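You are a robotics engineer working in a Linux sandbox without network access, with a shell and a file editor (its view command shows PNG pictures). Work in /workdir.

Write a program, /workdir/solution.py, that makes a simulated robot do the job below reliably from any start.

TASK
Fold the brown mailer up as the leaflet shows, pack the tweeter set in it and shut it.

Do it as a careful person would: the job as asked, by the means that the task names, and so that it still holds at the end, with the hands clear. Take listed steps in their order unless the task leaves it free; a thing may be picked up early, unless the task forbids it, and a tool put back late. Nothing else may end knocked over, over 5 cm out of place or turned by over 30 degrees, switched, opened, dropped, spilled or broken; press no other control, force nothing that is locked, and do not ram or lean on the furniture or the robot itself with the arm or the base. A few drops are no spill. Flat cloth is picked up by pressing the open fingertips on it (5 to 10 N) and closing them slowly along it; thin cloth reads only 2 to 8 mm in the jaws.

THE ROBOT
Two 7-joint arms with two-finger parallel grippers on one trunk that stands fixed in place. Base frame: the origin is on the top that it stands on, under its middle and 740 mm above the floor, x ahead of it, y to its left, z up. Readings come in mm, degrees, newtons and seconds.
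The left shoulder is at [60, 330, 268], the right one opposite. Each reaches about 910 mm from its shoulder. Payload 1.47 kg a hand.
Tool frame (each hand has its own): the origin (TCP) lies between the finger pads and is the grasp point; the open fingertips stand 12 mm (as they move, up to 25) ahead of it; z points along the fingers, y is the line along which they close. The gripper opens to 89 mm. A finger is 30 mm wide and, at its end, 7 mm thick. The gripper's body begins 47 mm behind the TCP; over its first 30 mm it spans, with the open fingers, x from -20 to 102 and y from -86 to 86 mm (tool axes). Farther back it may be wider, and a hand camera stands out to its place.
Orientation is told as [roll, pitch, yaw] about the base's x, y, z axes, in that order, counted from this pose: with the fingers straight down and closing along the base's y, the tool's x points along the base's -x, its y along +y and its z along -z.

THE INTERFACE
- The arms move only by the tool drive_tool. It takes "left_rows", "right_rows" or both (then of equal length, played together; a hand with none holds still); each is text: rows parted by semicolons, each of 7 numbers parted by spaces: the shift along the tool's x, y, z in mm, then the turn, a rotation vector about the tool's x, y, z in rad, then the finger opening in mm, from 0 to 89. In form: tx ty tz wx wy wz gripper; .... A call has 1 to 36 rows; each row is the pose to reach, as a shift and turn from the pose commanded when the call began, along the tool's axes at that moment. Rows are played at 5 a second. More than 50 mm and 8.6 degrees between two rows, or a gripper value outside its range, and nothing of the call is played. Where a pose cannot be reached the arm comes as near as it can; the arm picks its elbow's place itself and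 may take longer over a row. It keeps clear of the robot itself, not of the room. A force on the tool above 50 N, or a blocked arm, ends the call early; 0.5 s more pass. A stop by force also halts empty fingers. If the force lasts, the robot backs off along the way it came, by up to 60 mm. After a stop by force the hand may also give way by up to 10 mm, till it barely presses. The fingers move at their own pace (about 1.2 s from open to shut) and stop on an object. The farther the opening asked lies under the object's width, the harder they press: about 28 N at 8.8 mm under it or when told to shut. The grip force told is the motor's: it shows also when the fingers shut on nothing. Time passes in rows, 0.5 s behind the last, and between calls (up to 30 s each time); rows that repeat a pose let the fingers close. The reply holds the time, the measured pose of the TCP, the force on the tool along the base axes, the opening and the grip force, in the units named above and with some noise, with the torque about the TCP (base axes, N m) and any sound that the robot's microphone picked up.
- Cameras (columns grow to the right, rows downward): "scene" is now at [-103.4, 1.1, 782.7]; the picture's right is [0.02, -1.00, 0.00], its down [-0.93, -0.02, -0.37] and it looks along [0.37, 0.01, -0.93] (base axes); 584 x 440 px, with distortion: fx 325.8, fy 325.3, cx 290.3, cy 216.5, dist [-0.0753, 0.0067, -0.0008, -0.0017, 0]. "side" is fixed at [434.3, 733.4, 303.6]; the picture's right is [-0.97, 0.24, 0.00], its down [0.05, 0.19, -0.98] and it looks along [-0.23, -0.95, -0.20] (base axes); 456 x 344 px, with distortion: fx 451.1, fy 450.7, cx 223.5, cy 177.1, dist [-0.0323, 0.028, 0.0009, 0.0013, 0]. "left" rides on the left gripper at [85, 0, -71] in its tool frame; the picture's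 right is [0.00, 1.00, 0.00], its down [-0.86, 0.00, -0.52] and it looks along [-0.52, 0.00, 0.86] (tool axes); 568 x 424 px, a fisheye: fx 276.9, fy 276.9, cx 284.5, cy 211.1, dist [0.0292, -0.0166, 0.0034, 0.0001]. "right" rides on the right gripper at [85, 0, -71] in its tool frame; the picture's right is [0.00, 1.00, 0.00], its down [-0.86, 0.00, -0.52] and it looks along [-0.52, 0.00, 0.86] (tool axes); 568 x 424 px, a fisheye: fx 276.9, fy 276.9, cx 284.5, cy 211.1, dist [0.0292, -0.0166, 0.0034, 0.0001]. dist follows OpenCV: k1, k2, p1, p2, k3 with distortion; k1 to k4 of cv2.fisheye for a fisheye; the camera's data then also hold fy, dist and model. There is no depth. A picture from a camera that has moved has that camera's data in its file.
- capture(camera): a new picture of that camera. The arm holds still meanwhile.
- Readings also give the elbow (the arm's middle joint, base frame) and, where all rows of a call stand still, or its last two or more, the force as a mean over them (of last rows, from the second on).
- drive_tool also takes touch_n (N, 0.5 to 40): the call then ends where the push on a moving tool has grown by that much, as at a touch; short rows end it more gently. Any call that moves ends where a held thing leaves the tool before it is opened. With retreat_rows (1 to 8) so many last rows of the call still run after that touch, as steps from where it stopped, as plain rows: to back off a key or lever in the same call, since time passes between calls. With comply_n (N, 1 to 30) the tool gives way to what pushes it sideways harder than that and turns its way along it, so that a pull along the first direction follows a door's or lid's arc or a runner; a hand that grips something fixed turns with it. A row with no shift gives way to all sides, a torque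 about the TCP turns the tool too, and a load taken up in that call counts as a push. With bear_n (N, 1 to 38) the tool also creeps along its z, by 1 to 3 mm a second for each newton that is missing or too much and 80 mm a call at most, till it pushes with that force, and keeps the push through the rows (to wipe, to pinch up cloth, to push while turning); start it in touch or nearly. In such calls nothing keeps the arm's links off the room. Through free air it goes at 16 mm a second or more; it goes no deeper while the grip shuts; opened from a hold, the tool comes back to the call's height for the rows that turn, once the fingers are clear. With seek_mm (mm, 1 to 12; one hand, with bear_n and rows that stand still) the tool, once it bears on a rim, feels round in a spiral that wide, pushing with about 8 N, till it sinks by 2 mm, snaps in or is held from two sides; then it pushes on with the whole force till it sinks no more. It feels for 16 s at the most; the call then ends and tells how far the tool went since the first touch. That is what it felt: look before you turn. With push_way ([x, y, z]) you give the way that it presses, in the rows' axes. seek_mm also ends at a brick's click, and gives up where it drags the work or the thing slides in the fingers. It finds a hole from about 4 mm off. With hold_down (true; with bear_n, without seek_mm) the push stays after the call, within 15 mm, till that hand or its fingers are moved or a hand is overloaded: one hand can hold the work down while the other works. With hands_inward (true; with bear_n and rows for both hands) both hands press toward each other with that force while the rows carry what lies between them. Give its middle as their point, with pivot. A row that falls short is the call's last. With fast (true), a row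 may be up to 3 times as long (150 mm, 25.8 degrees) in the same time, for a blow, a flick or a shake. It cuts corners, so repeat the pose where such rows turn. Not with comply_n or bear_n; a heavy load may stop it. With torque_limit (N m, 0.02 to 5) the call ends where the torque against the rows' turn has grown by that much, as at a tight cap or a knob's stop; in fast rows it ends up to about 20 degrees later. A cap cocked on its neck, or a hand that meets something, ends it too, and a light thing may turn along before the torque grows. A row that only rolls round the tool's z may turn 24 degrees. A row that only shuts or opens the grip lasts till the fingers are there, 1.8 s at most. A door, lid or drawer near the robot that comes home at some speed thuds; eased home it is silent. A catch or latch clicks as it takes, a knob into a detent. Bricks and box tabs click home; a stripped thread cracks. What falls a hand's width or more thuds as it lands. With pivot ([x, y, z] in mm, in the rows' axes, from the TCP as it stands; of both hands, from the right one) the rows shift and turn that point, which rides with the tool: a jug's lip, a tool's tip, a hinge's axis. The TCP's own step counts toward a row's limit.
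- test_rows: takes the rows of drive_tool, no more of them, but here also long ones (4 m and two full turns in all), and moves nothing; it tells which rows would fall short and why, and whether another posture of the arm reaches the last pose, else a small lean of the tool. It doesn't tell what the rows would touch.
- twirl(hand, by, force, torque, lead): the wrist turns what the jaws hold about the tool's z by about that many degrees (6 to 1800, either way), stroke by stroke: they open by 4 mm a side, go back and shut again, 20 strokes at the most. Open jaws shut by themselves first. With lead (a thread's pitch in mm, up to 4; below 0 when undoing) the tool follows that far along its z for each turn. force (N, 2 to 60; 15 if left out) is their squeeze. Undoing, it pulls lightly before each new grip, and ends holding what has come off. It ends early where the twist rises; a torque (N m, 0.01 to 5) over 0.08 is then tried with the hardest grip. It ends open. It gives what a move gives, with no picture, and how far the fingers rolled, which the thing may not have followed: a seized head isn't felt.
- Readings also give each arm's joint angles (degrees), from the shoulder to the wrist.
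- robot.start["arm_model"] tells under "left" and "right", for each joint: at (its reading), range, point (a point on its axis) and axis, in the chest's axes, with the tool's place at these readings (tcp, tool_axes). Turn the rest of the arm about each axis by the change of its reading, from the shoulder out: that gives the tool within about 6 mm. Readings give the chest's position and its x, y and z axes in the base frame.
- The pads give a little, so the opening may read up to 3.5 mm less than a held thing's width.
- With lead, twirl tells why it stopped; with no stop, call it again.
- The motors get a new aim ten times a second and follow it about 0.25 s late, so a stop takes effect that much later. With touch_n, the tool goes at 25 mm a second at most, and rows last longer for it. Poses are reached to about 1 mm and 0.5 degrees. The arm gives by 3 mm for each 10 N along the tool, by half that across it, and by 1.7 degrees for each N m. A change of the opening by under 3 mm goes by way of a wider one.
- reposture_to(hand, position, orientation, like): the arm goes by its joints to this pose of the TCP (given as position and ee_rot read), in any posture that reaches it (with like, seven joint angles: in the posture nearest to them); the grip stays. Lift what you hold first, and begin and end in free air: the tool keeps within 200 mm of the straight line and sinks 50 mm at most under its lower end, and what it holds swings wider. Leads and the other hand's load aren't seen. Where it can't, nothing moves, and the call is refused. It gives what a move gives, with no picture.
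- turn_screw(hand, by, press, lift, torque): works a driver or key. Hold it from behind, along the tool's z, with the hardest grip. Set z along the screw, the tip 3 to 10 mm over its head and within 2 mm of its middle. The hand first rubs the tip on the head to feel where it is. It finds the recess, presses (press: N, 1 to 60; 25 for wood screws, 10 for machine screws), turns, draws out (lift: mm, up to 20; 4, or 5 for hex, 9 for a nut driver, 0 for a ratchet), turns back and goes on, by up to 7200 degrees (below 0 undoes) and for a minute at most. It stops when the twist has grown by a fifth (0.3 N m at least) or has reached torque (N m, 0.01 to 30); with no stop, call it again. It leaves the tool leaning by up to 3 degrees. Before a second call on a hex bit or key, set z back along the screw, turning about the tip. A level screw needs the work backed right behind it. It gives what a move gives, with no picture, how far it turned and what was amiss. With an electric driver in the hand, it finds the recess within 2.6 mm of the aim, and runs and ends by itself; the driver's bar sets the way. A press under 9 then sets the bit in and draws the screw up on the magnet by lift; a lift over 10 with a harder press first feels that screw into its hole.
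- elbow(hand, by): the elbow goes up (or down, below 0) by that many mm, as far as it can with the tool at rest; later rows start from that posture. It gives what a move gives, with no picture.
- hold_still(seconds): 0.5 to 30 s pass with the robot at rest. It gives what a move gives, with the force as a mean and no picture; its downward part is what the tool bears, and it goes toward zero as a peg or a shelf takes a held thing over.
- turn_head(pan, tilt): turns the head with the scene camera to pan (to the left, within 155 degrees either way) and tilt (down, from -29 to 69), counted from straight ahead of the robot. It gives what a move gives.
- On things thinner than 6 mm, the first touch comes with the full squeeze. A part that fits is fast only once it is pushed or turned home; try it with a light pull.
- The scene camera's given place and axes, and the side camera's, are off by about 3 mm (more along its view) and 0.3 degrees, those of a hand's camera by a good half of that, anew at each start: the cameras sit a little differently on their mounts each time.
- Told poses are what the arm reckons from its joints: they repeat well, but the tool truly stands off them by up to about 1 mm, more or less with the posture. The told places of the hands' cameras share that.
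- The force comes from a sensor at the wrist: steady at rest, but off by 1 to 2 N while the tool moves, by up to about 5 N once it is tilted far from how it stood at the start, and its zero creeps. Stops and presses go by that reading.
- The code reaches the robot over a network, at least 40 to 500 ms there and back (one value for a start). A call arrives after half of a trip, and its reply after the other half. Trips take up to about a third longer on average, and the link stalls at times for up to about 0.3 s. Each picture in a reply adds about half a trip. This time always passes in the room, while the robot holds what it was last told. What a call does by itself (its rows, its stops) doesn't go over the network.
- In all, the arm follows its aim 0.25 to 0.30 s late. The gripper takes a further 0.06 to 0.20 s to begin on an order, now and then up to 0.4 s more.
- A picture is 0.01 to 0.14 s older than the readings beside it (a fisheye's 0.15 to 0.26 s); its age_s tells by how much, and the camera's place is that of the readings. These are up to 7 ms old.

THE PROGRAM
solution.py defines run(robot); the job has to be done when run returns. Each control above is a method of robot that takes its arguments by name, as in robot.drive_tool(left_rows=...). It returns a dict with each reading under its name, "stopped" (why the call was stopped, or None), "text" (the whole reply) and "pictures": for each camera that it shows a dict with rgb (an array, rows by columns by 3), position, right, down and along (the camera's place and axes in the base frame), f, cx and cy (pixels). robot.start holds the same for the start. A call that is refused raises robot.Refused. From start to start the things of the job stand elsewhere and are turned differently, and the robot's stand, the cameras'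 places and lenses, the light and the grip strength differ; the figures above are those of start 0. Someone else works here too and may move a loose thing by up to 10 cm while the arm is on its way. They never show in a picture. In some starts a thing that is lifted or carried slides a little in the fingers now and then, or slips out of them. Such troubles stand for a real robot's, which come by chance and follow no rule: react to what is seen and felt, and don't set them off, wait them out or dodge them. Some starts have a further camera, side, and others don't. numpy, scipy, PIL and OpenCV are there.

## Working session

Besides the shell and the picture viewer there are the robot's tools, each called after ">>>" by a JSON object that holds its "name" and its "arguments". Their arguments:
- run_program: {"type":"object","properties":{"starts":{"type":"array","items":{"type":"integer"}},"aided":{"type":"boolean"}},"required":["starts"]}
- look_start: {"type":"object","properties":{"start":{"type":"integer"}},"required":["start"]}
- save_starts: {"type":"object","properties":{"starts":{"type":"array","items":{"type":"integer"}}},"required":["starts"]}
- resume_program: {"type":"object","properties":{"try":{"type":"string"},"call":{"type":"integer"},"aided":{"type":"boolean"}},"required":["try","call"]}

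Start 0 reads:
t: 0.0
left_position: [461.7, -26.6, 295.7]
left_ee_rot: [0.0, 0.0, -0.1]
left_wrist_force: [0.0, 0.0, 0.0]
left_ft_torque: [0.0, 0.0, 0.0]
left_grip_width: 88.9
left_gripper_force: 0.0
left_joint angles: [31.2, 11.7, 11.8, 91.6, -2.4, 76.9, -136.8]
left_elbow: [147.9, 264.1, 544.0]
right_position: [456.8, -371.9, 299.7]
right_ee_rot: [0.0, 0.0, 0.0]
right_wrist_force: [0.0, 0.0, 0.0]
right_ft_torque: [0.0, 0.0, 0.0]
right_grip_width: 88.9
right_gripper_force: 0.0
right_joint angles: [-61.2, -24.0, 46.2, 120.5, 17.5, 77.2, 158.4]
right_elbow: [51.9, -236.0, 550.1]
chest position: [-0.0, -0.1, 268.1]
chest axes: [[1.0, 0.0, 0.0], [0.0, 1.0, 0.0], [0.0, 0.0, 1.0]]
head pan, tilt: [1.1, 68.2]
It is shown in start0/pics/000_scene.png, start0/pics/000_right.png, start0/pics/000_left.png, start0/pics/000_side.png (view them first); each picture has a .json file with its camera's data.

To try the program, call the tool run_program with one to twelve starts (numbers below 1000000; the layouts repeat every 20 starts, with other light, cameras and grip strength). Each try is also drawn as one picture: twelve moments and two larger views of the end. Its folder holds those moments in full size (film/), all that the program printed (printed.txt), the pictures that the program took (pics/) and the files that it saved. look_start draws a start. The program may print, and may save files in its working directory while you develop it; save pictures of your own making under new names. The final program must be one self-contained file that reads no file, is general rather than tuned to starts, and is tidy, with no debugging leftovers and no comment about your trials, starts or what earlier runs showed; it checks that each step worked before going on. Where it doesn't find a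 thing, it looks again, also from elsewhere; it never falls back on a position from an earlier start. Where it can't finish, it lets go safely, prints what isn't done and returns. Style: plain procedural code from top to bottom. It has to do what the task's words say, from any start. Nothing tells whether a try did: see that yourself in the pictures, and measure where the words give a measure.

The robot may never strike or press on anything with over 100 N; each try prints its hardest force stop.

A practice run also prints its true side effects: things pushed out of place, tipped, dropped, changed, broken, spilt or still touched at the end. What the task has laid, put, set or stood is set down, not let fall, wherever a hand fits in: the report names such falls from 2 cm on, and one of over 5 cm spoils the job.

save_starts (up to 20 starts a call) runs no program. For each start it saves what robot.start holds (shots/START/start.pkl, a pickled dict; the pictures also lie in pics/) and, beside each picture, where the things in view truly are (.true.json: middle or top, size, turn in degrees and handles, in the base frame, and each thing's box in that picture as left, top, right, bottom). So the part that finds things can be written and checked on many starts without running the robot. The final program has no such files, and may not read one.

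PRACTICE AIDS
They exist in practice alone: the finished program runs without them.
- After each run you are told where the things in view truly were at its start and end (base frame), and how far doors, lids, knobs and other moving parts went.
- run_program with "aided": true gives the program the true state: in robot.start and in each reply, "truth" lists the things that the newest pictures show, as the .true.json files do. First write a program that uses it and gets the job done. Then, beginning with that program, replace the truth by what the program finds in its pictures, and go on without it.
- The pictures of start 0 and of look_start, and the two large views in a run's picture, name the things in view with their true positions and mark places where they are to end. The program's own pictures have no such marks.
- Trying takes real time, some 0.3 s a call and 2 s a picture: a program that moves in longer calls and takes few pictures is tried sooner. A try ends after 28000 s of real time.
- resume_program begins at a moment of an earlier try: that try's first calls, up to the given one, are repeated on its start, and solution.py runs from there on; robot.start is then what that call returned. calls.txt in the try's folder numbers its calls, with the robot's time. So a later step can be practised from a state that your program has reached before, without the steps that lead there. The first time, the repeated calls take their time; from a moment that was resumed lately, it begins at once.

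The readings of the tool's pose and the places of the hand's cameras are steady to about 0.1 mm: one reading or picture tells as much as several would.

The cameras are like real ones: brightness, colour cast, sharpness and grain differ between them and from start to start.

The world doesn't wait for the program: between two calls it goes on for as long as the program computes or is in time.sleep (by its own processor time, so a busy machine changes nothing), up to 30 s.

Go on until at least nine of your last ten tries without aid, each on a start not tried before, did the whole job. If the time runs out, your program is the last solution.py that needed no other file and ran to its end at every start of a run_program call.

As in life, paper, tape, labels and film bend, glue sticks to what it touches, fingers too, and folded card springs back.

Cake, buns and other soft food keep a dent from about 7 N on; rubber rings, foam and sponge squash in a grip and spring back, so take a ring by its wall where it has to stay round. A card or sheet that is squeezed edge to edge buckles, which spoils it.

```bash
cd /workdir; ls -laR . | head -50; cat start0/pics/*.json | head -150; nproc; free -g; python3 -V
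```

```text
.:
total 16
drwxr-xr-x  4 agent agent 4096 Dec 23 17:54 .
drwxr-xr-x 22 root  root  4096 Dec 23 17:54 ..
drwxr-xr-x  2 agent agent 4096 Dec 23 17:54 pics
drwxr-xr-x  3 agent agent 4096 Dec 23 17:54 start0

./pics:
total 8
drwxr-xr-x 2 agent agent 4096 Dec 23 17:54 .
drwxr-xr-x 4 agent agent 4096 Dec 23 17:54 ..

./start0:
total 12
drwxr-xr-x 3 agent agent 4096 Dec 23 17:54 .
drwxr-xr-x 4 agent agent 4096 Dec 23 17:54 ..
drwxr-xr-x 2 agent agent 4096 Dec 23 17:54 pics

./start0/pics:
total 1216
drwxr-xr-x 2 agent agent   4096 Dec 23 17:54 .
drwxr-xr-x 3 agent agent   4096 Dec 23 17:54 ..
-rw-r--r-- 1 agent agent    267 Jan  1  1970 000_left.json
-rw-r--r-- 1 agent agent 286426 Jan  1  1970 000_left.png
-rw-r--r-- 1 agent agent    267 Jan  1  1970 000_right.json
-rw-r--r-- 1 agent agent 307981 Jan  1  1970 000_right.png
-rw-r--r-- 1 agent agent    274 Jan  1  1970 000_scene.json
-rw-r--r-- 1 agent agent 365302 Jan  1  1970 000_scene.png
-rw-r--r-- 1 agent agent    271 Jan  1  1970 000_side.json
-rw-r--r-- 1 agent agent 250068 Jan  1  1970 000_side.png
{"position": [376.2, -26.7, 366.8], "right": [0.0027, 1.0, -0.0005], "down": [0.856, -0.002, 0.5171], "along": [0.5171, -0.0017, -0.856], "f": 276.9, "cx": 284.5, "cy": 211.1, "fy": 276.9, "dist": [0.0292, -0.0166, 0.0034, 0.0001], "model": "fisheye", "age_s": 0.157}{"position": [372.3, -371.9, 370.3], "right": [0.0006, 1.0, 0.0], "down": [0.8558, -0.0005, 0.5173], "along": [0.5173, -0.0003, -0.8558], "f": 276.9, "cx": 284.5, "cy": 211.1, "fy": 276.9, "dist": [0.0292, -0.0166, 0.0034, 0.0001], "model": "fisheye", "age_s": 0.219}{"position": [-103.4, 1.1, 782.7], "right": [0.0198, -0.9998, 0.0], "down": [-0.9283, -0.0184, -0.3713], "along": [0.3712, 0.0073, -0.9285], "f": 325.8, "cx": 290.3, "cy": 216.5, "fy": 325.3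, "dist": [-0.0753, 0.0067, -0.0008, -0.0017, 0], "model": "radial", "age_s": 0.043}{"position": [434.3, 733.4, 303.6], "right": [-0.9711, 0.2386, 0.0], "down": [0.0471, 0.1917, -0.9803], "along": [-0.2339, -0.952, -0.1974], "f": 451.1, "cx": 223.5, "cy": 177.1, "fy": 450.7, "dist": [-0.0323, 0.028, 0.0009, 0.0013, 0], "model": "radial", "age_s": 0.077}2
               total        used        free      shared  buff/cache   available
Mem:               3           0           3           0           0           3
Swap:              0           0           0
Python 3.13.15
```

View /workdir/start0/pics/000_scene.png

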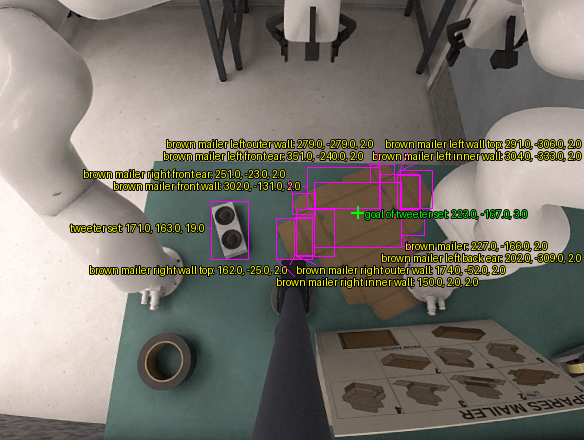

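View /workdir/start0/pics/000_right.png

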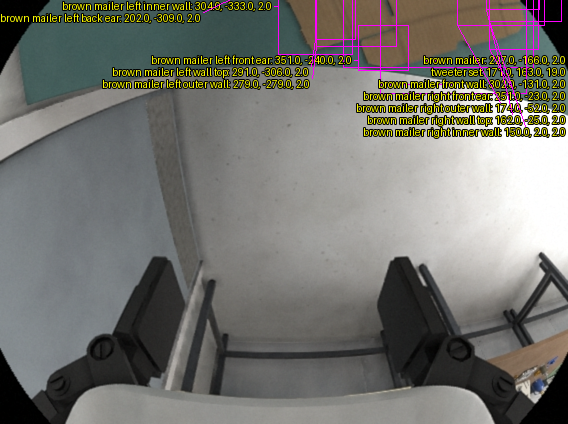

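View /workdir/start0/pics/000_left.png

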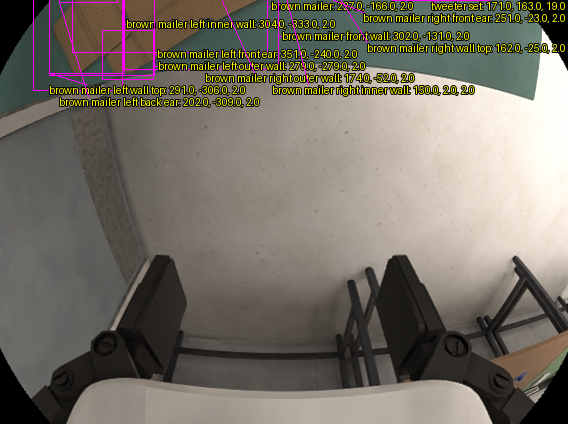

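View /workdir/start0/pics/000_side.png

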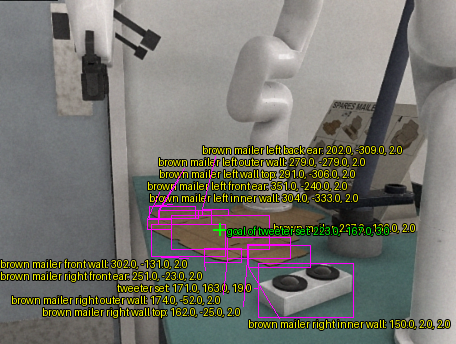

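>>> {"name": "save_starts", "arguments": {"starts": [0,1,2,3,4,5,6,7,8,9,10,11,12,13,14,15,16,17,18,19]}}

```text
shots/0: start.pkl, pics/000_scene.true.json, pics/000_right.true.json, pics/000_left.true.json, pics/000_side.true.json
shots/1: start.pkl, pics/000_scene.true.json, pics/000_right.true.json, pics/000_left.true.json, pics/000_side.true.json
shots/2: start.pkl, pics/000_scene.true.json, pics/000_right.true.json, pics/000_left.true.json, pics/000_side.true.json
shots/3: start.pkl, pics/000_scene.true.json, pics/000_right.true.json, pics/000_left.true.json, pics/000_side.true.json
shots/4: start.pkl, pics/000_scene.true.json, pics/000_right.true.json, pics/000_left.true.json, pics/000_side.true.json
shots/5: start.pkl, pics/000_scene.true.json, pics/000_right.true.json, pics/000_left.true.json, pics/000_side.true.json
shots/6: start.pkl, pics/000_scene.true.json, pics/000_right.true.json, pics/000_left.true.json, pics/000_side.true.json
shots/7: start.pkl, pics/000_scene.true.json, pics/000_right.true.json, pics/000_left.true.json, pics/000_side.true.json
shots/8: start.pkl, pics/000_scene.true.json, pics/000_right.true.json, pics/000_left.true.json, pics/000_side.true.json
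shots/9: start.pkl, pics/000_scene.true.json, pics/000_right.true.json, pics/000_left.true.json, pics/000_side.true.json
shots/10: start.pkl, pics/000_scene.true.json, pics/000_right.true.json, pics/000_left.true.json, pics/000_side.true.json
shots/11: start.pkl, pics/000_scene.true.json, pics/000_right.true.json, pics/000_left.true.json, pics/000_side.true.json
shots/12: start.pkl, pics/000_scene.true.json, pics/000_right.true.json, pics/000_left.true.json, pics/000_side.true.json
shots/13: start.pkl, pics/000_scene.true.json, pics/000_right.true.json, pics/000_left.true.json, pics/000_side.true.json
shots/14: start.pkl, pics/000_scene.true.json, pics/000_right.true.json, pics/000_left.true.json, pics/000_side.true.json
shots/15: start.pkl, pics/000_scene.true.json, pics/000_right.true.json, pics/000_left.true.json, pics/000_side.true.json
shots/16: start.pkl, pics/000_scene.true.json, pics/000_right.true.json, pics/000_left.true.json, pics/000_side.true.json
shots/17: start.pkl, pics/000_scene.true.json, pics/000_right.true.json, pics/000_left.true.json, pics/000_side.true.json
shots/18: start.pkl, pics/000_scene.true.json, pics/000_right.true.json, pics/000_left.true.json, pics/000_side.true.json
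shots/19: start.pkl, pics/000_scene.true.json, pics/000_right.true.json, pics/000_left.true.json, pics/000_side.true.json
```

```bash
cd /workdir; ls -R shots | head -40; cat shots/0/pics/*scene.true.json; pip list 2>/dev/null
```

```text
shots:
0
1
10
11
12
13
14
15
16
17
18
19
2
3
4
5
6
7
8
9

shots/0:
pics
start.pkl

shots/0/pics:
000_left.json
000_left.png
000_left.true.json
000_right.json
000_right.png
000_right.true.json
000_scene.json
000_scene.png
000_scene.true.json
000_side.json
000_side.png
000_side.true.json

{"time_s": 0.0, "things": [{"name": "brown mailer", "centre": [227.0, -166.0, 2.0], "size": [196.0, 113.0, 3.0], "yaw": 115.0, "tilt": 0, "foot_top_z": [0.0, 3.0], "box": [314, 182, 401, 247]}, {"name": "tweeter set", "centre": [171.0, 163.0, 19.0], "size": [135.0, 57.0, 38.0], "yaw": -160.0, "tilt": 0, "foot_top_z": [0.0, 38.0], "box": [211, 201, 248, 259]}, {"name": "brown mailer inside", "top": [223.0, -167.0, 3.0], "size": [152.0, 86.0], "yaw": 115.0}, {"name": "brown mailer left inner wall", "centre": [304.0, -333.0, 2.0], "handles": [[311.0, -350.0, 2.0]], "moves": "turns", "axis": [-0.91, -0.42, 0.0], "pivot": [293.0, -309.0, 2.0], "now": 0.0, "shut_open": [90.0, 0.0], "box": [400, 170, 432, 208]}, {"name": "brown mailer left front ear", "centre": [351.0, -240.0, 2.0], "handles": [[355.0, -260.0, 2.0]], "moves": "turns", "axis": [-0.91, -0.42, 0.0], "pivot": [342.0, -217.0, 2.0], "now": -0.0, "shut_open": [90.0, 0.0], "box": [370, 164, 394, 182]}, {"name": "brown mailer left wall top", "centre": [291.0, -306.0, 2.0], "moves": "turns", "axis": [-0.91, -0.42, 0.0], "pivot": [290.0, -303.0, 2.0], "now": 0.0, "shut_open": [90.0, 0.0], "box": [397, 175, 420, 209]}, {"name": "brown mailer front wall", "centre": [302.0, -131.0, 2.0], "moves": "turns",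 "axis": [0.42, -0.91, 0.0], "pivot": [278.0, -142.0, 2.0], "now": 0.0, "shut_open": [90.0, 0.0], "box": [307, 167, 379, 208]}, {"name": "brown mailer left outer wall", "centre": [279.0, -279.0, 2.0], "moves": "turns", "axis": [-0.91, -0.42, 0.0], "pivot": [268.0, -255.0, 2.0], "now": -0.0, "shut_open": [90.0, 0.0], "box": [380, 174, 419, 217]}, {"name": "brown mailer right front ear", "centre": [251.0, -23.0, 2.0], "handles": [[239.0, -7.0, 2.0]], "moves": "turns", "axis": [0.91, 0.42, 0.0], "pivot": [263.0, -44.0, 2.0], "now": -0.0, "shut_open": [90.0, 0.0], "box": [292, 193, 315, 214]}, {"name": "brown mailer left back ear", "centre": [202.0, -309.0, 2.0], "handles": [[214.0, -325.0, 2.0]], "moves": "turns", "axis": [-0.91, -0.42, 0.0], "pivot": [190.0, -287.0, 2.0], "now": 0.0, "shut_open": [90.0, 0.0], "box": [401, 212, 424, 235]}, {"name": "brown mailer right outer wall", "centre": [174.0, -52.0, 2.0], "moves": "turns", "axis": [0.91, 0.42, 0.0], "pivot": [186.0, -76.0, 2.0], "now": -0.0, "shut_open": [90.0, 0.0], "box": [296, 209, 334, 256]}, {"name": "brown mailer right wall top", "centre": [162.0, -25.0, 2.0], "moves": "turns", "axis": [0.91, 0.42, 0.0], "pivot": [163.0, -28.0, 2.0], "now": 0.0, "shut_open": [90.0, 0.0], "box": [294, 217, 314, 255]}, {"name": "brown mailer right inner wall", "centre": [150.0, 2.0, 2.0], "handles": [[142.0, 18.0, 2.0]], "moves": "turns", "axis": [0.91, 0.42, 0.0], "pivot": [161.0, -22.0, 2.0], "now": 0.0, "shut_open": [90.0, 0.0], "box": [276, 218, 312, 259]}]}
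```

```bash
cd /workdir; python3 -c "
import json,pickle
for s in range(20):
    d=pickle.load(open(f'shots/{s}/start.pkl','rb'))
    T={}
    import glob
    for f in glob.glob(f'shots/{s}/pics/*.true.json'):
        for t in json.load(open(f))['things']:
            T[t['name']]=t
    m=T.get('brown mailer'); tw=T.get('tweeter set')
    print(s,m['centre'],m['size'],m['yaw'],'|',tw['centre'],tw['size'],tw['yaw'],'|',len(T), list(d['pictures'].keys()), d['left_position'], d['right_position'], d['head pan, tilt'] if 'head pan, tilt' in d else None)
print(d.keys())
print(d['arm_model'])
print(d['text'])
names=set()
for f in glob.glob('shots/*/pics/*.true.json'):
    for t in json.load(open(f))['things']: names.add(t['name'])
print(sorted(names))
"
python3 -c "
from PIL import Image
ims=[Image.open(f'/workdir/shots/{s}/pics/000_scene.png') for s in range(20)]
W,H=ims[0].size
for k in range(0,20,10):
  M=Image.new('RGB',(W*4,H*3))
  for i in range(10):
    M.paste(ims[k+i],((i%4)*W,(i//4)*H))
  M.save(f'/workdir/m{k}.png')
"
```

```text
0 [227.0, -166.0, 2.0] [196.0, 113.0, 3.0] 115.0 | [171.0, 163.0, 19.0] [135.0, 57.0, 38.0] -160.0 | 13 ['scene', 'right', 'left', 'side'] [461.7, -26.6, 295.7] [456.8, -371.9, 299.7] [1.1, 68.2]
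1 [199.0, -104.0, 2.0] [196.0, 113.0, 3.0] 103.0 | [203.0, 166.0, 19.0] [135.0, 57.0, 38.0] -177.0 | 15 ['scene', 'right', 'left', 'side'] [454.8, 87.6, 260.0] [386.9, -253.5, 304.6] None
2 [188.0, -150.0, 2.0] [196.0, 113.0, 3.0] 104.0 | [218.0, 144.0, 19.0] [135.0, 57.0, 38.0] 36.0 | 13 ['scene', 'right', 'left', 'side'] [462.8, 2.1, 255.2] [417.6, -486.3, 275.3] None
3 [140.0, -47.0, 2.0] [196.0, 113.0, 3.0] 106.0 | [186.0, 316.0, 19.0] [135.0, 57.0, 38.0] -46.0 | 8 ['scene', 'right', 'left', 'side'] [411.2, 340.7, 260.9] [433.6, -329.8, 261.3] None
4 [279.0, -168.0, 2.0] [196.0, 113.0, 3.0] 80.0 | [155.0, 154.0, 19.0] [135.0, 57.0, 38.0] 138.0 | 16 ['scene', 'right', 'left', 'side'] [462.7, 5.8, 313.3] [423.7, -325.3, 247.4] None
5 [239.0, -241.0, 2.0] [196.0, 113.0, 3.0] 71.0 | [171.0, 118.0, 19.0] [135.0, 57.0, 38.0] -99.0 | 16 ['scene', 'right', 'left', 'side'] [388.1, -52.3, 311.2] [364.4, -482.9, 337.3] [-18.4, 67.6]
6 [216.0, -187.0, 2.0] [196.0, 113.0, 3.0] 79.0 | [219.0, 189.0, 19.0] [135.0, 57.0, 38.0] -170.0 | 13 ['scene', 'right', 'left', 'side'] [520.2, -13.4, 264.3] [461.0, -470.0, 295.8] None
7 [246.0, -151.0, 2.0] [196.0, 113.0, 3.0] 79.0 | [205.0, 242.0, 19.0] [135.0, 57.0, 38.0] 65.0 | 16 ['scene', 'right', 'left', 'side'] [378.7, 99.3, 289.7] [425.5, -329.3, 296.8] None
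8 [182.0, -96.0, 2.0] [196.0, 113.0, 3.0] 61.0 | [261.0, 292.0, 19.0] [135.0, 57.0, 38.0] -55.0 | 15 ['scene', 'right', 'left', 'side'] [426.9, 177.2, 266.9] [424.2, -186.3, 294.4] None
9 [218.0, -128.0, 2.0] [196.0, 113.0, 3.0] 109.0 | [257.0, 106.0, 19.0] [135.0, 57.0, 38.0] 138.0 | 16 ['scene', 'right', 'left', 'side'] [387.4, 56.3, 296.3] [380.5, -263.2, 326.6] None
10 [244.0, -150.0, 2.0] [196.0, 113.0, 3.0] 95.0 | [102.0, 132.0, 19.0] [135.0, 57.0, 38.0] 167.0 | 14 ['scene', 'right', 'left', 'side'] [500.3, 3.3, 281.1] [442.8, -463.0, 237.4] None
11 [211.0, -103.0, 2.0] [196.0, 113.0, 3.0] 53.0 | [241.0, 297.0, 19.0] [135.0, 57.0, 38.0] 5.0 | 15 ['scene', 'right', 'left', 'side'] [433.1, 164.0, 287.1] [418.6, -198.1, 309.5] None
12 [186.0, -151.0, 2.0] [196.0, 113.0, 3.0] 68.0 | [174.0, 192.0, 19.0] [135.0, 57.0, 38.0] 147.0 | 15 ['scene', 'right', 'left', 'side'] [462.9, -4.4, 246.6] [365.4, -284.2, 311.6] None
13 [176.0, -135.0, 2.0] [196.0, 113.0, 3.0] 76.0 | [132.0, 129.0, 19.0] [135.0, 57.0, 38.0] 95.0 | 11 ['scene', 'right', 'left', 'side'] [462.6, 13.8, 313.6] [494.5, -427.1, 232.9] None
14 [258.0, -87.0, 2.0] [196.0, 113.0, 3.0] 60.0 | [203.0, 208.0, 19.0] [135.0, 57.0, 38.0] -177.0 | 16 ['scene', 'right', 'left', 'side'] [379.6, 97.4, 308.5] [417.5, -199.7, 296.1] [12.0, 58.6]
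15 [35.0, 170.0, 2.0] [196.0, 113.0, 3.0] -91.0 | [220.0, -44.0, 19.0] [135.0, 57.0, 38.0] -104.0 | 12 ['scene', 'right', 'left', 'side'] [351.4, 535.7, 341.1] [389.1, 37.0, 294.2] None
16 [87.0, 169.0, 2.0] [196.0, 113.0, 3.0] -88.0 | [215.0, -81.0, 19.0] [135.0, 57.0, 38.0] -6.0 | 16 ['scene', 'right', 'left', 'side'] [368.7, 451.4, 314.1] [388.0, 56.0, 329.3] None
17 [239.0, -21.0, 2.0] [196.0, 113.0, 3.0] 84.0 | [268.0, 317.0, 19.0] [135.0, 57.0, 38.0] -68.0 | 16 ['scene', 'right', 'left', 'side'] [422.1, 327.4, 262.3] [388.2, -56.1, 309.1] [9.8, 62.4]
18 [239.0, -101.0, 2.0] [196.0, 113.0, 3.0] 127.0 | [231.0, 143.0, 19.0] [135.0, 57.0, 38.0] 127.0 | 14 ['scene', 'right', 'left', 'side'] [373.7, 117.2, 331.9] [482.5, -374.7, 293.1] None
19 [147.0, -83.0, 2.0] [196.0, 113.0, 3.0] 100.0 | [0.0, 153.0, 19.0] [135.0, 57.0, 38.0] 118.0 | 12 ['scene', 'right', 'left', 'side'] [460.2, 51.5, 257.4] [496.3, -308.6, 255.9] None
dict_keys(['stopped', 'text', 't', 'left_position', 'left_ee_rot', 'left_wrist_force', 'left_ft_torque', 'left_grip_width', 'left_gripper_force', 'left_joint angles', 'left_elbow', 'right_position', 'right_ee_rot', 'right_wrist_force', 'right_ft_torque', 'right_grip_width', 'right_gripper_force', 'right_joint angles', 'right_elbow', 'chest position', 'chest axes', 'pictures', 'arm_model'])
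{'left': {'at': [29.2, 2.44, 5.75, 109.25, -0.27, 68.31, -144.92], 'range': [[-175.0, 175.0], [-116.0, 118.0], [-175.0, 175.0], [-3.0, 181.0], [-175.0, 175.0], [-95.0, 178.0], [-175.0, 175.0]], 'point': [[60.0, 330.0, 0.0], [60.0, 330.0, 0.0], [70.9, 323.9, 292.8], [113.9, 293.9, 290.5], [398.1, 94.9, 236.0], [398.1, 94.9, 236.0], [460.3, 51.3, 139.0]], 'axis': [[0.0, 0.0, -1.0], [0.4879, 0.8729, 0.0], [-0.0372, 0.0208, -0.9991], [0.5728, 0.8197, -0.0043], [-0.7608, 0.5336, 0.3695], [0.5742, 0.8187, 0.0], [-0.0002, 0.0001, 1.0]], 'slides': [False, False, False, False, False, False, False], 'tcp': [460.4, 51.3, -10.8], 'tool_axes': [[-1.0, -0.0006, -0.0002], [-0.0006, 1.0, -0.0001], [0.0002, -0.0001, -1.0]]}, 'right': {'at': [79.82, -23.23, -67.86, 119.41, -22.92, 71.16, -158.47], 'range': [[-175.0, 175.0], [-116.0, 118.0], [-175.0, 175.0], [-3.0, 181.0], [-175.0, 175.0], [-95.0, 178.0], [-175.0, 175.0]], 'point': [[60.0, -330.0, 0.0], [60.0, -330.0, 0.0], [39.6, -443.7, 269.3], [90.6, -434.4, 277.1], [425.0, -335.8, 234.6], [425.0, -335.8, 234.6], [495.9, -308.3, 137.7]], 'axis': [[0.0, 0.0, 1.0], [-0.9843, 0.1768, 0.0], [-0.0697, -0.3882, 0.9189], [-0.2205, 0.9044, 0.3653], [0.8817, 0.3449, -0.3218], [-0.3655, 0.9308, -0.0037], [0.0024, -0.0031, -1.0]], 'slides': [False, False, False, False, False, False, False], 'tcp': [496.3, -308.7, -12.1], 'tool_axes': [[-1.0, 0.0016, -0.0025], [0.0016, 1.0, -0.0031], [0.0024, -0.0031, -1.0]]}}
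t: 0.0
left_position: [460.2, 51.5, 257.4]
left_ee_rot: [0.0, 0.0, 0.0]
left_wrist_force: [0.0, 0.0, 0.0]
left_ft_torque: [0.0, 0.0, 0.0]
left_grip_width: 88.8
left_gripper_force: 0.0
left_joint angles: [29.2, 2.4, 5.8, 109.3, -0.3, 68.3, -144.9]
left_elbow: [114.0, 293.9, 559.1]
right_position: [496.3, -308.6, 255.9]
right_ee_rot: [-0.2, -0.1, -0.1]
right_wrist_force: [0.0, 0.0, 0.0]
right_ft_torque: [0.0, 0.0, 0.0]
right_grip_width: 88.8
right_gripper_force: 0.0
right_joint angles: [79.8, -23.2, -67.9, 119.4, -22.9, 71.2, -158.5]
right_elbow: [91.0, -433.9, 545.2]
chest position: [-0.0, -0.2, 268.0]
chest axes: [[1.0, 0.0, 0.0], [0.0, 1.0, 0.0], [0.0, 0.0, 1.0]]
['brown mailer', 'brown mailer back wall', 'brown mailer front wall', 'brown mailer inside', 'brown mailer left back ear', 'brown mailer left front ear', 'brown mailer left inner wall', 'brown mailer left lid wing', 'brown mailer left outer wall', 'brown mailer left wall top', 'brown mailer lid', 'brown mailer right back ear', 'brown mailer right front ear', 'brown mailer right inner wall', 'brown mailer right lid wing', 'brown mailer right outer wall', 'brown mailer right wall top', 'brown mailer tuck flap', 'duct tape', 'leaflet', 'tape dispenser', 'tweeter set']
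```

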